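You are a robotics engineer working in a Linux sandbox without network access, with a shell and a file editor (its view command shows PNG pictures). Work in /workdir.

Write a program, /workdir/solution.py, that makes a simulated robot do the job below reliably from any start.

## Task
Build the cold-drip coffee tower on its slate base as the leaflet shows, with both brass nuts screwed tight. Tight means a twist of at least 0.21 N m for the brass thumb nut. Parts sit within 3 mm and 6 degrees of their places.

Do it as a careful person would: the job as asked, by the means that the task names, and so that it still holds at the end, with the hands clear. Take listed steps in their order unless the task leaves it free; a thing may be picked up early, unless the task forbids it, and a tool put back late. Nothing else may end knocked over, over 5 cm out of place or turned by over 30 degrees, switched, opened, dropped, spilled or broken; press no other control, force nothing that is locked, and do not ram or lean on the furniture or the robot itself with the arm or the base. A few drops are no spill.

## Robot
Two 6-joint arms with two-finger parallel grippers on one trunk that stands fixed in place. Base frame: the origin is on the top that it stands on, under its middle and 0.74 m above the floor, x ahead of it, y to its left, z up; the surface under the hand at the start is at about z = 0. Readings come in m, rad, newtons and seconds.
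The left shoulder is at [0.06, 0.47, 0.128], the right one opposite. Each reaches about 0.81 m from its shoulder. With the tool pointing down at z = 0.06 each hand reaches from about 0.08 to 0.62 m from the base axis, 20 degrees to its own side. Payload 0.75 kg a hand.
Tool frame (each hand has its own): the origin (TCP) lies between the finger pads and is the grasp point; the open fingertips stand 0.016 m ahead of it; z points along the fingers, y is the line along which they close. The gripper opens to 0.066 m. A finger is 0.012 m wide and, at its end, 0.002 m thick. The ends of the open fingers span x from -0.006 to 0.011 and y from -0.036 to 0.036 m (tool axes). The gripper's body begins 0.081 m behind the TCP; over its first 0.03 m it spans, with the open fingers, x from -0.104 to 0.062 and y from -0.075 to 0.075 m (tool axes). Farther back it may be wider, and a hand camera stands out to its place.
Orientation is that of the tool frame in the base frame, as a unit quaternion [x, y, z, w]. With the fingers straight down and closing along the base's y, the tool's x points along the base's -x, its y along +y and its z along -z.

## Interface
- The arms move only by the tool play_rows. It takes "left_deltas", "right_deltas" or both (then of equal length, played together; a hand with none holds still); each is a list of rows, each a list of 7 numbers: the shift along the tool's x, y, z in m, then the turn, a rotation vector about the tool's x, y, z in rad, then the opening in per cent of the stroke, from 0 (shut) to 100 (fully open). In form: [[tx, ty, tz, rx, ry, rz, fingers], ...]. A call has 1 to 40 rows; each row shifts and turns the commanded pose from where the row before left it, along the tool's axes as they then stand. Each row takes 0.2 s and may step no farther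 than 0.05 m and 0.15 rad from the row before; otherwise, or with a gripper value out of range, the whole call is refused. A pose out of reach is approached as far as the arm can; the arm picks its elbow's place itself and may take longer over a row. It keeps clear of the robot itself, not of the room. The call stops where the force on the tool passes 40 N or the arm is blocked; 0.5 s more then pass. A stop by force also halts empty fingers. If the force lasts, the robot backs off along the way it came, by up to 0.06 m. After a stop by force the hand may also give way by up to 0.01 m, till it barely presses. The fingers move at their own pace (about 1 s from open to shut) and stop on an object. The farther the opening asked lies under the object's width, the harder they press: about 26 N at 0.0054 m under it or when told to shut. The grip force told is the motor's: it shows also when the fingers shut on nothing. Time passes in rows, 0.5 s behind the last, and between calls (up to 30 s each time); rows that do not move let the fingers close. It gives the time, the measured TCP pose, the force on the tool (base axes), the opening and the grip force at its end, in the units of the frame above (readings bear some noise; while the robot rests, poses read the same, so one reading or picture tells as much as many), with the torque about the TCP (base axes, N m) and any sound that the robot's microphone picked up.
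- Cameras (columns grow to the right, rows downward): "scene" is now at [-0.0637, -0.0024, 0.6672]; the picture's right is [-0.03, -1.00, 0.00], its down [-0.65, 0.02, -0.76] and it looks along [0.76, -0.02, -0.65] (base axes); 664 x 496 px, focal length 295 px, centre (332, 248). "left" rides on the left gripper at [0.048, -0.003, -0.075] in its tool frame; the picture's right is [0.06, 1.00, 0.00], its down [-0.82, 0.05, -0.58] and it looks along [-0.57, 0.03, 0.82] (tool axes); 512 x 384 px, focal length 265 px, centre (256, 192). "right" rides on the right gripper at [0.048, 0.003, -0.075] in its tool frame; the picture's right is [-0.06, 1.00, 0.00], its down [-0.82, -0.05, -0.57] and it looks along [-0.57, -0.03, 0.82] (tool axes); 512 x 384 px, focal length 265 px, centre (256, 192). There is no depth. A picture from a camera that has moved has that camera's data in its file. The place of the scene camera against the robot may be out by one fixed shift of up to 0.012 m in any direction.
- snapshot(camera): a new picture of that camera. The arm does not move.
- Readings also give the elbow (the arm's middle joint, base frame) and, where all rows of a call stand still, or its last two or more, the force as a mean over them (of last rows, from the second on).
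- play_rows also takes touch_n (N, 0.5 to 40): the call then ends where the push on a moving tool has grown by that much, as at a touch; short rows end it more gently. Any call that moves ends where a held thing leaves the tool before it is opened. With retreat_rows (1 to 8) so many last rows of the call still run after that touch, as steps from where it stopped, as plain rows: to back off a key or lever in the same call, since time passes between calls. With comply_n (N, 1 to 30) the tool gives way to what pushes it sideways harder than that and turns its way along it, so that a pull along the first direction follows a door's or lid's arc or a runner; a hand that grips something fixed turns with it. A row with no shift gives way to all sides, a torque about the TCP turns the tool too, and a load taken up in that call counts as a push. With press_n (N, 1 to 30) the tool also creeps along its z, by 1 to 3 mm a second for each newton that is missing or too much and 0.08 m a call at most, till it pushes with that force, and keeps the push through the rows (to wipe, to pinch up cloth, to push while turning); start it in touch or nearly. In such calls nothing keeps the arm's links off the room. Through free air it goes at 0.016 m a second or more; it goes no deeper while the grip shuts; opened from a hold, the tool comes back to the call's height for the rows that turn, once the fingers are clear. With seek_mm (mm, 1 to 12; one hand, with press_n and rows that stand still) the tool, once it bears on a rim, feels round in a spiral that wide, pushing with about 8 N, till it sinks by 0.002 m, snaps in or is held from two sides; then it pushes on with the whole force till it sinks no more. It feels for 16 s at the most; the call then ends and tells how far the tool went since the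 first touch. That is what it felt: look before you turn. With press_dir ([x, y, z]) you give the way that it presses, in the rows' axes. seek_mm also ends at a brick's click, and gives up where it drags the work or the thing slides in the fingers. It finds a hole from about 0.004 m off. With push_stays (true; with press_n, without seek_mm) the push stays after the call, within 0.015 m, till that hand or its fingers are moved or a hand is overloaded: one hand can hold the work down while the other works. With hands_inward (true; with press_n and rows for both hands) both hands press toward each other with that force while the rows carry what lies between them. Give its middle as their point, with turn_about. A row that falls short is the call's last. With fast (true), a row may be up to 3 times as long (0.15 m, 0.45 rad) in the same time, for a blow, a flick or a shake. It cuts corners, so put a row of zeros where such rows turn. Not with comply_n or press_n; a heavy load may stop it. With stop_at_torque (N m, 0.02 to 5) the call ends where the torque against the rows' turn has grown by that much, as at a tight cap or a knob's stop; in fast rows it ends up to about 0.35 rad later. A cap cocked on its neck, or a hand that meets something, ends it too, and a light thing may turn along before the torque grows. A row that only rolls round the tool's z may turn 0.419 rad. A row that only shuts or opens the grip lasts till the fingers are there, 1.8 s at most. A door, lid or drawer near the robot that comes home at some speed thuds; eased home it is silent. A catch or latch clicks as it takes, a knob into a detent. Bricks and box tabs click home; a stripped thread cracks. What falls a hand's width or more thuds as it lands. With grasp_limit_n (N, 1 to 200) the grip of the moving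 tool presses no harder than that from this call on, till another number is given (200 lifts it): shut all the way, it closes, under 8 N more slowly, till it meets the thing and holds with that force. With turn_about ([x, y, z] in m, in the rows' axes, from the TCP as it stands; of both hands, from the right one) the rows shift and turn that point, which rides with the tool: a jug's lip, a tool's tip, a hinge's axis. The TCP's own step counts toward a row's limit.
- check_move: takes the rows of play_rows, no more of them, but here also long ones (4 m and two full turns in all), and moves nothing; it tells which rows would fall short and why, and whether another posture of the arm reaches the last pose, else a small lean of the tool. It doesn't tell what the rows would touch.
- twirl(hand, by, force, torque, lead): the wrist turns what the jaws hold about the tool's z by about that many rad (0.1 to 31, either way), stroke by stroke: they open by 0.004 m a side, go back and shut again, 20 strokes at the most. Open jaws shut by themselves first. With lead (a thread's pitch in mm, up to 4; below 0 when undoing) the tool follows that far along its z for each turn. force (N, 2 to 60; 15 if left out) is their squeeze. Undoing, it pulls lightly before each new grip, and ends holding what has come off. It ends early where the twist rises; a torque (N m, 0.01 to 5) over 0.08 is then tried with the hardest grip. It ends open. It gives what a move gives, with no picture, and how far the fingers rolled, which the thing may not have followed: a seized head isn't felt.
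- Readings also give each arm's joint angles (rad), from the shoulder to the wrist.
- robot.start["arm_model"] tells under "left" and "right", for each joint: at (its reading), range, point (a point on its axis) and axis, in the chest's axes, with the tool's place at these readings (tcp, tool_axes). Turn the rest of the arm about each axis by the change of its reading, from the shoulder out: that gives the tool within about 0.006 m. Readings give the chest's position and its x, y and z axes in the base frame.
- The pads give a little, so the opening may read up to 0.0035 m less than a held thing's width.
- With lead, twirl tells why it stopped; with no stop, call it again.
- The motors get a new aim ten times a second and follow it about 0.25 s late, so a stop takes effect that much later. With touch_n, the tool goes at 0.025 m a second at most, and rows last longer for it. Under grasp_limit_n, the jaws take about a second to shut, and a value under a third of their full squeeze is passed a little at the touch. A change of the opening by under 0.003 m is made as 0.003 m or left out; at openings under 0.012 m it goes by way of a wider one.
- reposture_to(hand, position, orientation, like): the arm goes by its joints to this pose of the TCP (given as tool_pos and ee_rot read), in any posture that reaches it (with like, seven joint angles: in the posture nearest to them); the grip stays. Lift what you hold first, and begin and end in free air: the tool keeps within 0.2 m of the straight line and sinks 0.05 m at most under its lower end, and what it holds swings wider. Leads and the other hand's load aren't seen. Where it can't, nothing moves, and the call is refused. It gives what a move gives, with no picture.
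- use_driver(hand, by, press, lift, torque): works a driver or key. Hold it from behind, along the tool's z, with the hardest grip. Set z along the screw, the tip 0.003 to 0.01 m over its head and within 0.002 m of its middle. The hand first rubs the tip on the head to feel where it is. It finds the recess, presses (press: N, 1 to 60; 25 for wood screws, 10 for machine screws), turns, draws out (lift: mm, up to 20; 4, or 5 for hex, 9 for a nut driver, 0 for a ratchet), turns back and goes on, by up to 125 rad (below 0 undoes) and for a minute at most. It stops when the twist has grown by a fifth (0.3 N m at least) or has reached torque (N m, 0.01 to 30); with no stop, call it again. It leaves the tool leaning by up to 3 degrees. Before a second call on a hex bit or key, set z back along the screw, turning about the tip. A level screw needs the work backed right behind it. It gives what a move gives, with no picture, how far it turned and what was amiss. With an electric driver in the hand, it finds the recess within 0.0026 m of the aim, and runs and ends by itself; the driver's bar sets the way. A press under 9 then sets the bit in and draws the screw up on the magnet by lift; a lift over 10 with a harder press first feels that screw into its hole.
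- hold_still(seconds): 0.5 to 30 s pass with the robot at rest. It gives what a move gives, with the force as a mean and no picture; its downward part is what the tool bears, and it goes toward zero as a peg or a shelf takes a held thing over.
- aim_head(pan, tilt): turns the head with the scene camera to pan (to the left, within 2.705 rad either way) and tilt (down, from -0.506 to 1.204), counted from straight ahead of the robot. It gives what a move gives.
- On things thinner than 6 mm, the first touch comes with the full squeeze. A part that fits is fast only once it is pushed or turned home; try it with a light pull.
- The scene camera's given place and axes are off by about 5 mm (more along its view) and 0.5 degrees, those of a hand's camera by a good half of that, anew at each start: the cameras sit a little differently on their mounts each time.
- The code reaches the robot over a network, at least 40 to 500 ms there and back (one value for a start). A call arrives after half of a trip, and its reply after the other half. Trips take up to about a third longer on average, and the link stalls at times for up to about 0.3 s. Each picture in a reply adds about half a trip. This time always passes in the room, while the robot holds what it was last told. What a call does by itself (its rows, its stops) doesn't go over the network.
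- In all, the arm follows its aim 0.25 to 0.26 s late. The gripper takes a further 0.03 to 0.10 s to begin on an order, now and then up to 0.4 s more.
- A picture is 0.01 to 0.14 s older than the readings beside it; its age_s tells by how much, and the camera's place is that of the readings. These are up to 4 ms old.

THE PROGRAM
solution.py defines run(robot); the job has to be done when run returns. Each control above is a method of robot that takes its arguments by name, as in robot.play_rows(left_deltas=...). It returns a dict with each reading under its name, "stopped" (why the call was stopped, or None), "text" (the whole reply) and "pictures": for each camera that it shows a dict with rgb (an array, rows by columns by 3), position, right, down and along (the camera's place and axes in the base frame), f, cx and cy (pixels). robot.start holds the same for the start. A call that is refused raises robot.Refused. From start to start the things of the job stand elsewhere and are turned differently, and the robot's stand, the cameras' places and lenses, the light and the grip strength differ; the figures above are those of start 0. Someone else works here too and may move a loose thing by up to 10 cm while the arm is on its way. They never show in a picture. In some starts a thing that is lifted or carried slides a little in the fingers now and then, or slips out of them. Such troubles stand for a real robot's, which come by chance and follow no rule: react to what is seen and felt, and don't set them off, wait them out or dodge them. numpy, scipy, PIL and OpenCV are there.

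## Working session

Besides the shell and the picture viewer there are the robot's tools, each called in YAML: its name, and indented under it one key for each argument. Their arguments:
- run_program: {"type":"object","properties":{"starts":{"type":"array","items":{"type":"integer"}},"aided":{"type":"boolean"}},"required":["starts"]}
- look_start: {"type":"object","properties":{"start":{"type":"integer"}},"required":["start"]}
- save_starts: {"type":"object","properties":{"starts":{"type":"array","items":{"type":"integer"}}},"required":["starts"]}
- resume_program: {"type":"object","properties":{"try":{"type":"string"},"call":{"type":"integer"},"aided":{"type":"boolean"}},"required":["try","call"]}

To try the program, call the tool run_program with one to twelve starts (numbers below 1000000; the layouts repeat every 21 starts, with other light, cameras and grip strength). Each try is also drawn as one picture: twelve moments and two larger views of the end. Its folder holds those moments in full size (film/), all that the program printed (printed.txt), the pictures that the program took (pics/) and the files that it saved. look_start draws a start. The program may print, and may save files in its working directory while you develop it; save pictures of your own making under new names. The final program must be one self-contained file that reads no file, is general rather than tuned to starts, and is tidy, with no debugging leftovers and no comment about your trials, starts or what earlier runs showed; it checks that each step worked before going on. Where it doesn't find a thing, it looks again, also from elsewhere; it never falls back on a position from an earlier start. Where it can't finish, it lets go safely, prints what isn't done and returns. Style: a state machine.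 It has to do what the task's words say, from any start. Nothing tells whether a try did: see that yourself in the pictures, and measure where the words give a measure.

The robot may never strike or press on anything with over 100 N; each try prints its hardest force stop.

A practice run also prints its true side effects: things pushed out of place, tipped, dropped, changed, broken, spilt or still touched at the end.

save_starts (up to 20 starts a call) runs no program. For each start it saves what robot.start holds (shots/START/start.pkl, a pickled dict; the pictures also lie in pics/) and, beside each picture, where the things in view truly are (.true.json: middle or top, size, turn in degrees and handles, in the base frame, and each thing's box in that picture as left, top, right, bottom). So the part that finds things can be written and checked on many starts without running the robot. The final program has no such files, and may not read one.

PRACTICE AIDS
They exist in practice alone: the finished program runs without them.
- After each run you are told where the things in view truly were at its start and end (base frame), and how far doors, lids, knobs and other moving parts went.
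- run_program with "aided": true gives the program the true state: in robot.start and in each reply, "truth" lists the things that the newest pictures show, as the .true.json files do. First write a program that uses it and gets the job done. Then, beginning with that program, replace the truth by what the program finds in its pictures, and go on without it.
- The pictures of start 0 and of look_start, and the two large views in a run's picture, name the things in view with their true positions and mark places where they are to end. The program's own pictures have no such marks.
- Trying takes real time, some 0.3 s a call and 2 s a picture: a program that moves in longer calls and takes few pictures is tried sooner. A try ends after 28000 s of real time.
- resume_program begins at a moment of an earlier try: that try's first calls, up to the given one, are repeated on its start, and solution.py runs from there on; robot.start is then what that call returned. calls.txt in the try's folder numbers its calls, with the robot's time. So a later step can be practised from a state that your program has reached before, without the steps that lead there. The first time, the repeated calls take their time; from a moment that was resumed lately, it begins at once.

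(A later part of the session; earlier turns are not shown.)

```bash
cd /workdir && ls && wc -l src/*.py
```

```text
__pycache__
aid.py
am.py
b1.pkl
b1.py
b1c.pkl
b2.pkl
b2.py
build.py
bundle.py
camerr.pkl
camerr.py
ctl.py
dev.py
dry.py
e.py
ed.py
fingercal.py
harness.py
kin.py
main1.py
mounts.pkl
nut1.py
nut2.py
ov.py
p1.py
p2.py
pics
plot.py
prof.py
rec.py
replay.py
runs
shapes.py
sheet.py
shots
simc.py
sol.py
solution.py
src
start0
t.py
t1.py
t2.py
t3.py
tab.py
v
vt.py
  108 src/10_frames.py
   58 src/15_kinematics.py
  175 src/20_solids.py
   68 src/25_things.py
   64 src/27_kinds.py
  131 src/30_fitting.py
  197 src/35_scene.py
  158 src/40_arm.py
  175 src/45_planning.py
  179 src/60_skills.py
 1313 total
```

```bash
cd /workdir && cat src/10_frames.py src/15_kinematics.py src/20_solids.py
```

```text
import enum
from dataclasses import dataclass
from functools import cache, cached_property
from itertools import product, takewhile

import cv2
import numpy as np
from scipy.spatial import ConvexHull
from scipy.spatial.distance import cdist
from scipy.spatial.transform import Rotation

MM = 0.001
DEG = np.pi / 180
UP = np.array([0.0, 0.0, 1.0])


# ---------------------------------------------------------------- frames

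def rot_x(a):
    c, s = np.cos(a), np.sin(a)
    return np.array([[1, 0, 0], [0, c, -s], [0, s, c]])


def rot_y(a):
    c, s = np.cos(a), np.sin(a)
    return np.array([[c, 0, s], [0, 1, 0], [-s, 0, c]])


def rot_z(a):
    c, s = np.cos(a), np.sin(a)
    return np.array([[c, -s, 0], [s, c, 0], [0, 0, 1]])


def turn(vector):
    return cv2.Rodrigues(np.array(vector, float))[0]


def turn_vector(matrix):
    return Rotation.from_matrix(matrix).as_rotvec()


def frame(origin=(0, 0, 0), axes=None):
    pose = np.eye(4)
    pose[:3, 3] = origin
    if axes is not None:
        pose[:3, :3] = axes
    return pose


def inverse(pose):
    axes = pose[:3, :3].T
    return frame(-axes @ pose[:3, 3], axes)


def carry(pose, points):
    return np.asarray(points, float) @ pose[:3, :3].T + pose[:3, 3]


def shifted(pose, shift):
    return frame(pose[:3, 3] + shift, pose[:3, :3])


def nudged(pose, step):
    """The pose shifted by step[:3] and turned about its origin by step[3:], in outer axes."""
    return frame(pose[:3, 3] + step[:3], turn(step[3:6]) @ pose[:3, :3])


def step_between(a, b):
    return np.r_[b[:3, 3] - a[:3, 3], turn_vector(b[:3, :3] @ a[:3, :3].T)]


def norm(vector):
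    return float(np.linalg.norm(vector))


def unit(vectors):
    vectors = np.asarray(vectors, float)
    return vectors / np.maximum(np.linalg.norm(vectors, axis=-1, keepdims=True), 1e-12)


def swing(a, b):
    """The shortest turn that takes direction a to direction b."""
    axis = np.cross(a, b)
    angle = np.arctan2(norm(axis), np.dot(a, b))
    return turn(unit(axis) * angle) if norm(axis) > 1e-9 else rot_x(angle)


def angle_between(a, b):
    return np.arctan2(norm(np.cross(a, b)), np.dot(a, b))


def wrap(angle, period=2 * np.pi):
    return (angle + period / 2) % period - period / 2


def heading(vector):
    return np.arctan2(vector[1], vector[0])


def compass(angle):
    return np.array([np.cos(angle), np.sin(angle), 0.0])


def tool_axes(bearing, lean, roll=0.0):
    """Tool leaning from straight down toward a bearing; at roll 0 its camera is on the near side."""
    return rot_z(bearing) @ rot_y(np.pi - lean) @ rot_z(roll)


# ---------------------------------------------------------------- arm kinematics (in the shoulder's frame)

SHOULDERS = {"left": np.array([0.06, 0.47, 0.128]), "right": np.array([0.06, -0.47, 0.128])}
JOINT_SIGNS = {"left": np.array([-1, 1, 1, -1, 1, -1]), "right": np.ones(6)}
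UPPER_ARM = np.array([0.05955, 0, 0.3])
FOREARM = 0.3
HAND_LENGTH = 0.1997
FULL_OPEN = 66 * MM
LEVERS = np.array([0.55, 0.55, 0.42, 0.2, 0.22, 0.12])  # about how far each joint moves the hand per radian
# Narrower than the true ranges: the elbow and the wrist are kept from stretching straight.
JOINT_LOW = np.array([-1.75, -1.3, 0.42, -2.9, 0.22, -3.0])
JOINT_HIGH = np.array([1.75, 1.19, 2.85, 2.9, 2.16, 3.0])


def stride(a, b):
    return norm((a - b) * LEVERS)


def link_frames(q):
    """The frames that turn with the six joints; the last one lies at the tool's point."""
    waist = rot_z(q[0])
    upper = waist @ rot_y(q[1])
    fore = upper @ rot_y(q[2])
    elbow = upper @ UPPER_ARM
    wrist = elbow + fore[:, 2] * FOREARM
    rolled = fore @ rot_z(q[3])
    bent = rolled @ rot_y(q[4])
    return [frame(axes=waist), frame(axes=upper), frame(elbow, fore), frame(wrist, rolled), frame(wrist, bent),
            frame(wrist + bent[:, 2] * HAND_LENGTH, bent @ rot_z(q[5]))]


def joint_twists(frames):
    """Columns of [shift of the origin, turn] for one radian of each joint."""
    axes = np.array([link[:3, axis] for link, axis in zip(frames, (2, 1, 1, 2, 1, 2))])
    return np.hstack([np.cross([link[:3, 3] for link in frames], axes), axes]).T


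def jacobian(frames, point):
    """Columns of [shift of a point on the tool, turn] for one radian of each joint."""
    twists = joint_twists(frames)
    return np.vstack([twists[:3] + np.cross(twists[3:].T, point).T, twists[3:]])


def joint_angles(pose):
    """The angles that give a tool pose with the elbow up, or None beyond the arm's length."""
    wrist = pose[:3, 3] - pose[:3, 2] * HAND_LENGTH
    upper, kink = norm(UPPER_ARM), np.arctan2(UPPER_ARM[0], UPPER_ARM[2])
    cosine = (wrist @ wrist - upper ** 2 - FOREARM ** 2) / (2 * upper * FOREARM)
    if abs(cosine) > 1:
        return None
    bend, waist = np.arccos(cosine), heading(wrist)
    shoulder = (np.arctan2(np.hypot(*wrist[:2]), wrist[2]) - kink
                - np.arctan2(FOREARM * np.sin(bend), upper + FOREARM * cosine))
    rest = (rot_z(waist) @ rot_y(shoulder + bend + kink)).T @ pose[:3, :3]
    return np.array([waist, shoulder, bend + kink, heading(rest[:, 2]),
                     np.arccos(np.clip(rest[2, 2], -1, 1)), np.arctan2(rest[2, 1], -rest[2, 0])])


# ---------------------------------------------------------------- solids
# Every piece knows its signed distance (for hiding and clearance) and its edges (for fitting).

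class Section:
    """Signed distance to a closed polygon, looked up in a fine grid."""
    CELL, MARGIN = 0.25 * MM, 6 * MM

    def __init__(self, polygon):
        self.low = polygon.min(0) - self.MARGIN
        self.high = polygon.max(0) + self.MARGIN
        cols, rows = np.ceil((self.high - self.low) / self.CELL).astype(int) + 1
        mask = np.zeros((rows, cols), np.uint8)
        corners = np.round((polygon - self.low) / self.CELL * 16).astype(np.int32)
        cv2.fillPoly(mask, [corners], 1, shift=4)
        outside = cv2.distanceTransform(1 - mask, cv2.DIST_L2, cv2.DIST_MASK_PRECISE)
        inside = cv2.distanceTransform(mask, cv2.DIST_L2, cv2.DIST_MASK_PRECISE)
        self.grid = (outside - inside + mask) * self.CELL

    def distance(self, u, v):
        cu, cv = np.clip(u, self.low[0], self.high[0]), np.clip(v, self.low[1], self.high[1])
        cols = ((cu - self.low[0]) / self.CELL + 0.5).astype(int)
        rows = ((cv - self.low[1]) / self.CELL + 0.5).astype(int)
        near = self.grid[rows, cols]
        beyond = np.hypot(u - cu, v - cv)
        return np.where(beyond > 0, np.hypot(near, beyond + self.MARGIN / 2), near)


def edge_samples(starts, ends, normals_a, normals_b, spacing=3 * MM):
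    """Rows of [point, direction, one face's normal, the other's, length] along straight edges."""
    lengths = np.linalg.norm(ends - starts, axis=1)
    counts = np.where(lengths > 1e-6, np.ceil(lengths / spacing), 0).astype(int)
    edge = np.repeat(np.arange(len(counts)), counts)
    share = (np.arange(len(edge)) - np.repeat(np.cumsum(counts) - counts, counts) + 0.5) / counts[edge]
    points = starts[edge] + (ends - starts)[edge] * share[:, None]
    return np.column_stack([points, unit(ends - starts)[edge], normals_a[edge], normals_b[edge],
                            lengths[edge] / counts[edge]])


def loft_edges(rings, spacing=3 * MM):
    """Edges of the skin over closed anticlockwise rings, from the bottom face to the top face."""
    ahead = np.roll(rings, -1, axis=1)
    faces = unit(np.cross(ahead[1:] - rings[:-1], rings[1:] - ahead[:-1]))
    cap = np.zeros_like(faces[:1]) + UP
    skin = np.concatenate([-cap, faces, cap])
    around = (rings, ahead, skin[:-1], skin[1:])
    upward = (rings[:-1], rings[1:], faces, np.roll(faces, 1, axis=1))
    return np.vstack([edge_samples(*(a.reshape(-1, 3) for a in group), spacing) for group in (around, upward)])


def circle(radius, centre=(0, 0), corners=48):
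    angles = np.arange(corners) * 2 * np.pi / corners
    return np.column_stack([np.cos(angles), np.sin(angles)]) * radius + centre


def rectangle(half_x, half_y, centre=(0, 0)):
    return np.array([[-1, -1], [1, -1], [1, 1], [-1, 1]]) * (half_x, half_y) + np.array(centre, float)


def at_height(outline, z):
    return np.column_stack([outline, np.full(len(outline), z)])


class Turned:
    """A round piece; its profile (radius, height in mm) runs from the bottom face to the top face."""

    def __init__(self, profile, centre=(0, 0)):
        self.profile = np.array(profile, float) * MM
        self.centre = np.array(centre, float) * MM
        self.section = Section(np.vstack([self.profile, self.profile[::-1] * (-1, 1)]))
        self.rings = np.array([at_height(circle(r, self.centre), z) for r, z in self.profile])
        self.edges = loft_edges(self.rings)

    def distance(self, points):
        radius = np.hypot(points[:, 0] - self.centre[0], points[:, 1] - self.centre[1])
        return self.section.distance(radius, points[:, 2])


class Slab:
    """An anticlockwise outline drawn out between two heights (mm)."""

    def __init__(self, outline, bottom, top):
        outline = np.array(outline, float) * MM
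        self.middle, self.half = (top + bottom) / 2 * MM, (top - bottom) / 2 * MM
        self.section = Section(outline)
        self.rings = np.array([at_height(outline, bottom * MM), at_height(outline, top * MM)])
        self.edges = loft_edges(self.rings)

    def distance(self, points):
        across = self.section.distance(points[:, 0], points[:, 1])
        along = np.abs(points[:, 2] - self.middle) - self.half
        return np.hypot(np.maximum(across, 0), np.maximum(along, 0)) + np.minimum(np.maximum(across, along), 0)


class Block:
    """The convex hull of some corners (mm). Of its edges only the given lines are fitted."""

    def __init__(self, corners, lines=()):
        corners = np.array(corners, float) * MM
        self.planes = np.unique(ConvexHull(corners).equations.round(5), axis=0)
        self.rings = corners[None]
        starts, ends = np.reshape(lines, (-1, 2, 3)).transpose(1, 0, 2) * MM
        self.edges = edge_samples(starts, ends, starts * 0 + UP, starts * 0 - UP, 1.5 * MM)

    def distance(self, points):
        return (points @ self.planes[:, :3].T + self.planes[:, 3]).max(1)


def box(low, high):
    return Block([(x, y, z) for x in (low[0], high[0]) for y in (low[1], high[1]) for z in (low[2], high[2])])


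class Solid:
    """Pieces put together, less the holes cut into them."""
    CREASE = np.cos(42 * DEG)

    def __init__(self, pieces, holes=(), halo=0.5 * MM):
        self.pieces, self.holes, self.halo = pieces, holes, halo
        self.corners = np.vstack([piece.rings.reshape(-1, 3) for piece in pieces])
        self.centre = (self.corners.min(0) + self.corners.max(0)) / 2
        self.radius = np.linalg.norm(self.corners - self.centre, axis=1).max()
        edges = np.vstack([piece.edges for piece in pieces] + [self.hole_edges(hole) for hole in holes])
        self.edges = edges[np.abs(self.distance(edges[:, :3])) < 0.5 * MM]
        self.creased = (self.edges[:, 6:9] * self.edges[:, 9:12]).sum(1) < self.CREASE

    @staticmethod
    def hole_edges(hole):
        edges = hole.edges.copy()
        for normal in (edges[:, 6:9], edges[:, 9:12]):
            normal[:, :2] *= -1
        return edges

    def distance(self, points):
        near = np.min([piece.distance(points) for piece in self.pieces], axis=0)
        for hole in self.holes:
            near = np.maximum(near, -hole.distance(points))
        return near

    @cache
    def skin(self, spacing):
        """Points all over the surface, about that far apart."""
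        low, high = self.corners.min(0) - spacing / 2, self.corners.max(0) + spacing / 2
        counts = np.ceil((high - low) / spacing).astype(int) + 1
        points = np.stack(np.meshgrid(*map(np.linspace, low, high, counts)), -1).reshape(-1, 3)
        points = points[np.abs(self.distance(points) - 0.4 * spacing) < 0.6 * spacing]
        for _ in range(4):
            slope = [self.distance(points + nudge) - self.distance(points - nudge) for nudge in np.eye(3) * 0.5 * MM]
            points = points - unit(np.transpose(slope)) * self.distance(points)[:, None]
        return points

    def outline(self, eye):
        """The edge samples that would show from a point, and which of them border on what lies behind."""
        sight = eye - self.edges[:, :3]
        front_a = (sight * self.edges[:, 6:9]).sum(1) > 0
        front_b = (sight * self.edges[:, 9:12]).sum(1) > 0
        shows = (front_a != front_b) | (self.creased & front_a)
        return self.edges[shows], (front_a != front_b)[shows]

    def hides(self, points, eye, margin=-0.3 * MM):
        """Which points have this solid between them and the eye."""
        length = np.linalg.norm(eye - points, axis=1)
        rays = (eye - points) / length[:, None]
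        nearest = ((self.centre - points) * rays).sum(1)
        chord = (self.radius + margin) ** 2 - ((self.centre - points) ** 2).sum(1) + nearest ** 2
        half = np.sqrt(np.maximum(chord, 0))
        along, end = np.maximum(nearest - half, 1.2 * MM), np.minimum(nearest + half, length - 12 * MM)
        hidden = np.zeros(len(points), bool)
        live = np.flatnonzero(along < end)
        while len(live):
            gap = self.distance(points[live] + rays[live] * along[live, None]) - margin
            hidden[live] = gap < 0
            along[live] += np.maximum(gap, 1.5 * MM)
            live = live[(gap >= 0) & (along[live] < end[live])]
        return hidden
```

```bash
cd /workdir && cat src/25_things.py src/27_kinds.py src/30_fitting.py
```

```text
# ---------------------------------------------------------------- the hand and the things (mm)

def finger(side):
    """One finger in the tool's frame with the jaws shut."""
    near_tip, far_tip, outer_tip = (8.3, 0, 15.8), (-1.5, 0, 15.9), (8.3, 1.55, 15.8)
    far_inner, near_outer = (-18.2, 4.67, -30), (15.3, 18, -20)
    corners = [near_tip, far_tip, outer_tip, (-1.5, 1.55, 15.9), far_inner, near_outer, (-14.4, 18, -20),
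               (19, 5, -38), (19, 24, -38), (-26.9, 7, -55), (-26.9, 24, -55), (19, 7, -55), (19, 24, -55)]
    lines = [(near_tip, far_tip), (far_tip, far_inner), (outer_tip, near_outer)]
    flip = np.array([1, side, 1])
    return Solid([Block(corners * flip, lines * flip), box(*(((-22, 7, -75), (25, 25, -36)) * flip))], halo=1.2 * MM)


def shelf(boss, middle, ends):
    cap, neck = np.linspace(-np.pi / 2, np.pi / 2, 17), np.arcsin(16 / boss)
    bulge = np.linspace(neck, np.pi - neck, 19)
    half = np.vstack([np.column_stack([POST_X + 16 * np.cos(cap), 16 * np.sin(cap)]),
                      np.column_stack([np.cos(bulge), np.sin(bulge)]) * boss])
    holes = [Turned([(r, 0.3), (r, 9.7)], (x, 0)) for x, r in ((0, middle), (-POST_X, ends), (POST_X, ends))]
    return Solid([Slab(np.vstack([half, -half]), 0.3, 9.7)], holes)


def ring_seat(x, y, outer, top):
    return Turned([(outer - 4, 8), (outer, 8), (outer, top), (outer - 4, top), (outer - 4, 8)], (x, y))


def turned(*profile):
    return Solid([Turned(profile)])


FINGERS = {side: finger(side) for side in (1, -1)}
GRIPPER = Solid([box((-25, -72, -100), (25, 72, -71)), box((-26, -26, -222), (26, 26, -100)),
                 box((-104, -23, -134), (-26, 23, -90)), box((38, -13, -92), (62, 13, -72))])

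FOREARM_HULL = Solid([box((-42, -42, -40), (42, 42, 330))])

POST_X = 65.0
BASE = Solid([Slab(rectangle(94.8, 59.7), 1.7, 26.3)],
             [Turned([(28.7, 21), (28.7, 26.3)])]
             + [Slab(rectangle(7.4, 7.4, (x, 0)), 6, 26.3) for x in (-POST_X, POST_X)])
FRAME_BOARD = Solid([Slab(rectangle(139.6, 129.5), 0, 7.8)]
                    + [Slab(rectangle(half, 3.8, centre), 7.8, 15.6) for half, centre in
                       ((72.5, (52, 42)), (72.5, (52, -42)), (40, (-81, -5)), (40, (-81, -65)))])
GLASS_BOARD = Solid([Slab(rectangle(139.6, 129.5), 0, 8)]
                    + [ring_seat(*seat) for seat in
                       ((-98, -5, 22, 28), (0, -5, 25.1, 40.8), (98, -5, 16.9, 37), (0, 85, 28.7, 40.7),
                        (98, 85, 14.1, 21.2), (-98, -90, 21.3, 16), (98, -90, 22, 14.6))])
LEAFLET = Solid([Block([(x, y, z) for x in (-210, 210) for y, z in ((-97, 0), (97, 0), (97, 2), (46, 265))],
                       [((-210, 46, 265), (210, 46, 265)), ((-210, 97, 2), (210, 97, 2))]
                       + [((x, 97, 2), (x, -60, 2)) for x in (-210, 210)])])

POST = Solid([Slab(rectangle(6.9, 6.9), -18, 0), Slab(rectangle(9.95, 9.95), 0, 99.8),
              Turned([(7.4, 99.8), (7.4, 179.8), (3.6, 179.8), (3.6, 202), (2, 204)])])
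WIDE_SHELF = shelf(33, 25.2, 8.6)
NARROW_SHELF = shelf(23, 13.2, 5)
CARAFE = turned((25.9, 0), (27.9, 2), (27.9, 41), (26.2, 48.5), (22.4, 56.4), (22.4, 62.7), (19.3, 62.7), (19.3, 4))
FUNNEL = turned((8, 0), (17, 12), (17, 17.3), (26.1, 17.3), (26.1, 29.6), (22, 29.6), (1.8, 8))
BEAKER = turned((20, 0), (23.5, 5.5), (23.5, 33), (28.8, 33), (28.8, 45.5), (21.7, 45.5), (21.7, 4))
SIEVE = turned((16.8, 0), (20.2, 5.1), (20.2, 30.7), (24.8, 30.7), (24.8, 39.7), (17.8, 39.7), (17.8, 4))
SPREADER = turned((14.4, 0), (16.5, 2.7), (16.5, 7.5), (21.9, 7.5), (21.9, 10), (7.4, 11.3), (7.4, 24))
NUT = turned((4.5, 13), (4.5, 0), (7.6, 0), (7.6, 6), (13.9, 6), (13.9, 16.9), (1, 18.7))
DRIPPER = turned((1.8, 0), (3.3, 10.5), (9.3, 12.6), (12.1, 18), (12.1, 28.3), (17.7, 28.3), (17.7, 43.9),
                 (10.8, 43.9), (10.8, 30))
GLOBE = turned((7.3, 0), (9, 2.1), (9, 11.8), (20.3, 14.9), (27, 25.2), (27.7, 34.2), (27.7, 43.1), (26.4, 51.8),
               (21.3, 61), (21.3, 68), (18.5, 68), (18.5, 20))
STOPPER = turned((15, 0), (17.5, 3), (17.5, 7), (21.9, 7), (21.9, 10), (7.4, 11.7), (7.4, 24.3))


# ---------------------------------------------------------------- kinds of parts and how to hold them

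PAD = np.array([3.0, 0.0, 8.0]) * MM


@dataclass(eq=False)
class Hold:
    local: np.ndarray  # the tool in the part's frame
    width: float
    cost: float = 0.0


def holds(x, low, high, width, leans, cost=0.0, blind=0.0):
    """Holds across a band between two heights (mm), with the fingertips kept above the lower one.

    It costs blind more where the camera is on the low side and cannot look down on the part.
    """
    found = []
    for lean in np.array(leans) * DEG:
        height = max((low + high) / 2, low + 2 + 8 * np.cos(lean) + 5.3 * abs(np.sin(lean)))
        awkward = (max(0, abs(lean) - 35 * DEG) / (45 * DEG)) ** 2
        found += [Hold(frame((x * MM, 0, height * MM), tool_axes(0, lean, roll)) @ frame(-PAD), width * MM,
                       cost + awkward + extra) for roll, extra in ((0, blind), (np.pi, 0))]
    return found


def round_holds(low, high, width, cost=0.0):
    return holds(0, low, high, width, (0, 12, 24, 33, 42, 50, 57, 65, 75, 90, 105, 120, 135, 150), cost, 1.2)


@dataclass(eq=False)
class Kind:
    name: str
    solid: Solid
    holds: list = ()
    sink: float = 0.0  # how far it goes down into or over what takes it
    folds: int = 24  # in how many turns about its z it looks the same; 24 stands for round

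    @property
    def turns(self):
        return [frame(axes=rot_z(k * 2 * np.pi / self.folds)) for k in range(self.folds)]


KINDS = {kind.name: kind for kind in (
    Kind("base", BASE, folds=2),
    Kind("frame board", FRAME_BOARD, folds=1),
    Kind("glassware board", GLASS_BOARD, folds=1),
    Kind("leaflet", LEAFLET, folds=1),
    Kind("post", POST, holds(0, 70, 90, 19.6, (58, 66, 75, 85, 95, 110), blind=4), 19 * MM, 4),
    Kind("wide shelf", WIDE_SHELF, holds(-60, -4, 10, 32, (25, 35, 45, 55))
         + holds(43, -0.5, 10, 32, (10, 20, 30), 0.5), 104 * MM, 2),
    Kind("narrow shelf", NARROW_SHELF, holds(-58, -4, 10, 32, (10, 25, 35, 45, 55), 0.3)
         + holds(-35, -0.5, 10, 32, (0, 12, 25, 35, 45)), 24 * MM, 2),
    Kind("carafe", CARAFE, round_holds(22, 41, 55.8) + round_holds(53, 63, 45.5, 1.5), 6 * MM),
    Kind("funnel", FUNNEL, round_holds(15, 29.6, 52.2), 18 * MM),
    Kind("beaker", BEAKER, round_holds(33, 45.5, 57.6), 33 * MM),
    Kind("sieve", SIEVE, round_holds(30.7, 39.7, 49.6), 31 * MM),
    Kind("spreader", SPREADER, round_holds(11.5, 24, 14.8) + round_holds(1, 16, 43.8, 3), 8 * MM),
    Kind("nut", NUT, round_holds(3, 19, 27.8), 14 * MM),
    Kind("dripper", DRIPPER, round_holds(29, 43.9, 35.4), 29 * MM),
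    Kind("globe", GLOBE, round_holds(28, 46, 55.4), 12 * MM),
    Kind("stopper", STOPPER, round_holds(11.7, 24.3, 14.8) + round_holds(1, 16, 43.8, 3), 7 * MM))}


# ---------------------------------------------------------------- edges in pictures

class View:
    """One picture, prepared for finding edges. Solids are given to it in the camera's frame."""
    TONES = np.array([[0.33, 0.34, 0.33], [1.3, -1.3, 0], [0.55, 0.55, -1.1]], np.float32)
    CLEAR_EDGE = 0.025

    def __init__(self, picture, camera):
        self.rgb, self.camera, self.screens = picture["rgb"], camera, []
        self.focal = picture["f"]
        self.centre = np.array([picture["cx"], picture["cy"]]) - 0.5
        self.size = np.array(self.rgb.shape[1::-1])
        smooth = cv2.GaussianBlur(self.rgb.astype(np.float32), (0, 0), 0.7)
        self.light = cv2.GaussianBlur(smooth.mean(2), (0, 0), 4) + 25
        self.slopes = [cv2.Sobel(smooth @ self.TONES.T, cv2.CV_32F, dx, 1 - dx, scale=1 / 8) for dx in (1, 0)]

    def project(self, points):
        return points[..., :2] / np.maximum(points[..., 2:], 1e-3) * self.focal + self.centre

    def ray(self, pixels):
        flat = (np.asarray(pixels, float) - self.centre) / self.focal
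        return unit(np.concatenate([flat, np.ones_like(flat[..., :1])], axis=-1))

    def contains(self, points, border=3):
        pixels = self.project(points)
        return (points[:, 2] > 0.015) & (pixels > border).all(1) & (pixels < self.size - 1 - border).all(1)

    @staticmethod
    def squareness(gx, gy, nx, ny):
        across = np.sqrt(np.square(gx * nx + gy * ny).sum(2))
        along = np.sqrt(np.square(gx * ny - gy * nx).sum(2))
        return np.maximum(across - 0.7 * along, 0)

    def edge_strength(self, pixels, normals):
        """How clearly an edge runs square to the normals at these pixels (samples by places)."""
        grid = pixels.astype(np.float32)
        gx, gy = (cv2.remap(slope, grid, None, cv2.INTER_LINEAR) for slope in self.slopes)
        nx, ny = (normals[:, k, None, None].astype(np.float32) for k in (0, 1))
        light = cv2.remap(self.light, grid, None, cv2.INTER_LINEAR, borderMode=cv2.BORDER_REPLICATE)
        return self.squareness(gx, gy, nx, ny) / light.mean(1, keepdims=True)

    @cached_property
    def edge_maps(self):
        """For eight directions of the normal, how clear an edge lies near each pixel."""
        maps = []
        for angle in np.arange(8, dtype=np.float32) * np.float32(np.pi / 8):
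            strength = np.square(self.squareness(*self.slopes, np.cos(angle), np.sin(angle)) / self.light)
            clear = cv2.dilate(strength / (strength + self.CLEAR_EDGE ** 2), np.ones((3, 3), np.uint8))
            maps.append((cv2.GaussianBlur(clear, (0, 0), 1) * 255).astype(np.uint8))
        return np.pad(maps, ((0, 0), (SLIDE_LIMIT, SLIDE_LIMIT), (SLIDE_LIMIT, SLIDE_LIMIT)))

    def best_slide(self, pixels, normals, lengths, reach):
        """The shift, up to reach pixels, that lays most of these edge samples on edges, and that share."""
        reach = int(min(reach, SLIDE_LIMIT))
        corners = np.round(np.clip(pixels, 0, self.size - 1)).astype(int) + SLIDE_LIMIT - reach
        directions = np.round(np.arctan2(normals[:, 1], normals[:, 0]) / (np.pi / 8)).astype(int) % 8
        side = 2 * reach + 1
        scores = np.zeros((side, side), np.float32)
        for (col, row), direction, length in zip(corners, directions, lengths.astype(np.float32)):
            scores += self.edge_maps[direction, row:row + side, col:col + side] * length
        span = np.square(np.arange(-reach, reach + 1) / reach)
        scores = (scores + 1) * (1 - 0.05 * np.add.outer(span, span))
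        row, col = np.unravel_index(scores.argmax(), scores.shape)
        return np.array([col, row]) - reach, scores[row, col] / 255 / (lengths.sum() + 10)


SLIDE_LIMIT = 48


def unhidden(points, screens):
    """Indices of the points (camera's frame) that none of the screens (solid, pose) stands before."""
    keep = np.arange(len(points))
    for solid, pose in screens:
        back = inverse(pose)
        keep = keep[~solid.hides(carry(back, points[keep]), back[:3, 3], solid.halo)]
    return keep


class Trace:
    """The edges of a solid that show in a view."""

    def __init__(self, view, solid, pose, screens=()):
        self.view = view
        eye = inverse(pose)[:3, 3]
        edges, border = solid.outline(eye)
        points = carry(pose, edges[:, :3])
        keep = np.flatnonzero(view.contains(points))
        keep = keep[~solid.hides(edges[keep, :3], eye)]
        keep = keep[unhidden(points[keep], screens)]
        self.edges, self.border = edges[keep], border[keep]
        self.place(pose)

    def place(self, pose):
        self.points = carry(pose, self.edges[:, :3])
        self.pixels = self.view.project(self.points)
        reach = self.edges[:, 3:6] @ pose[:3, :3].T * self.edges[:, 12:]
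        run = self.view.project(self.points + reach) - self.pixels
        self.lengths = np.minimum(np.linalg.norm(run, axis=1), 8) * np.where(self.border, 1, 0.6)
        self.normals = unit(run)[:, ::-1] * (1, -1)

    def peaks(self, reach):
        """Offsets and weights of the edges found along each sample's normal."""
        steps = np.arange(-reach - 1, reach + 2, dtype=float)
        if not len(self.edges):
            return np.zeros((0, len(steps) - 2)), np.zeros((0, len(steps) - 2))
        places = self.pixels[:, None] + self.normals[:, None] * steps[:, None]
        strength = self.view.edge_strength(places, self.normals)
        before, here, after = strength[:, :-2], strength[:, 1:-1], strength[:, 2:]
        peak = (here > before) & (here >= after)
        offsets = steps[1:-1] + np.where(peak, 0.5 * (after - before) / (2 * here - before - after + 1e-9), 0)
        return offsets, peak * here ** 2 / (here ** 2 + View.CLEAR_EDGE ** 2)

    def gearing(self):
        """Pixels along the normal for each unit of shift and turn in the camera's frame."""
        depth = self.points[:, 2:]
        push = np.column_stack([self.normals, -(self.normals * self.points[:, :2] / depth).sum(1)])
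        push *= self.view.focal / depth
        return np.hstack([push, np.cross(self.points, push)])

    @property
    def length(self):
        return float(self.lengths.sum())

    @cached_property
    def support(self):
        """The share of the traced length that has an edge on it."""
        offsets, weights = self.peaks(2)
        found = (weights * np.exp(-0.5 * (offsets / 1.1) ** 2)).max(1, initial=0)
        return float(found @ self.lengths / (self.length + 5))
```

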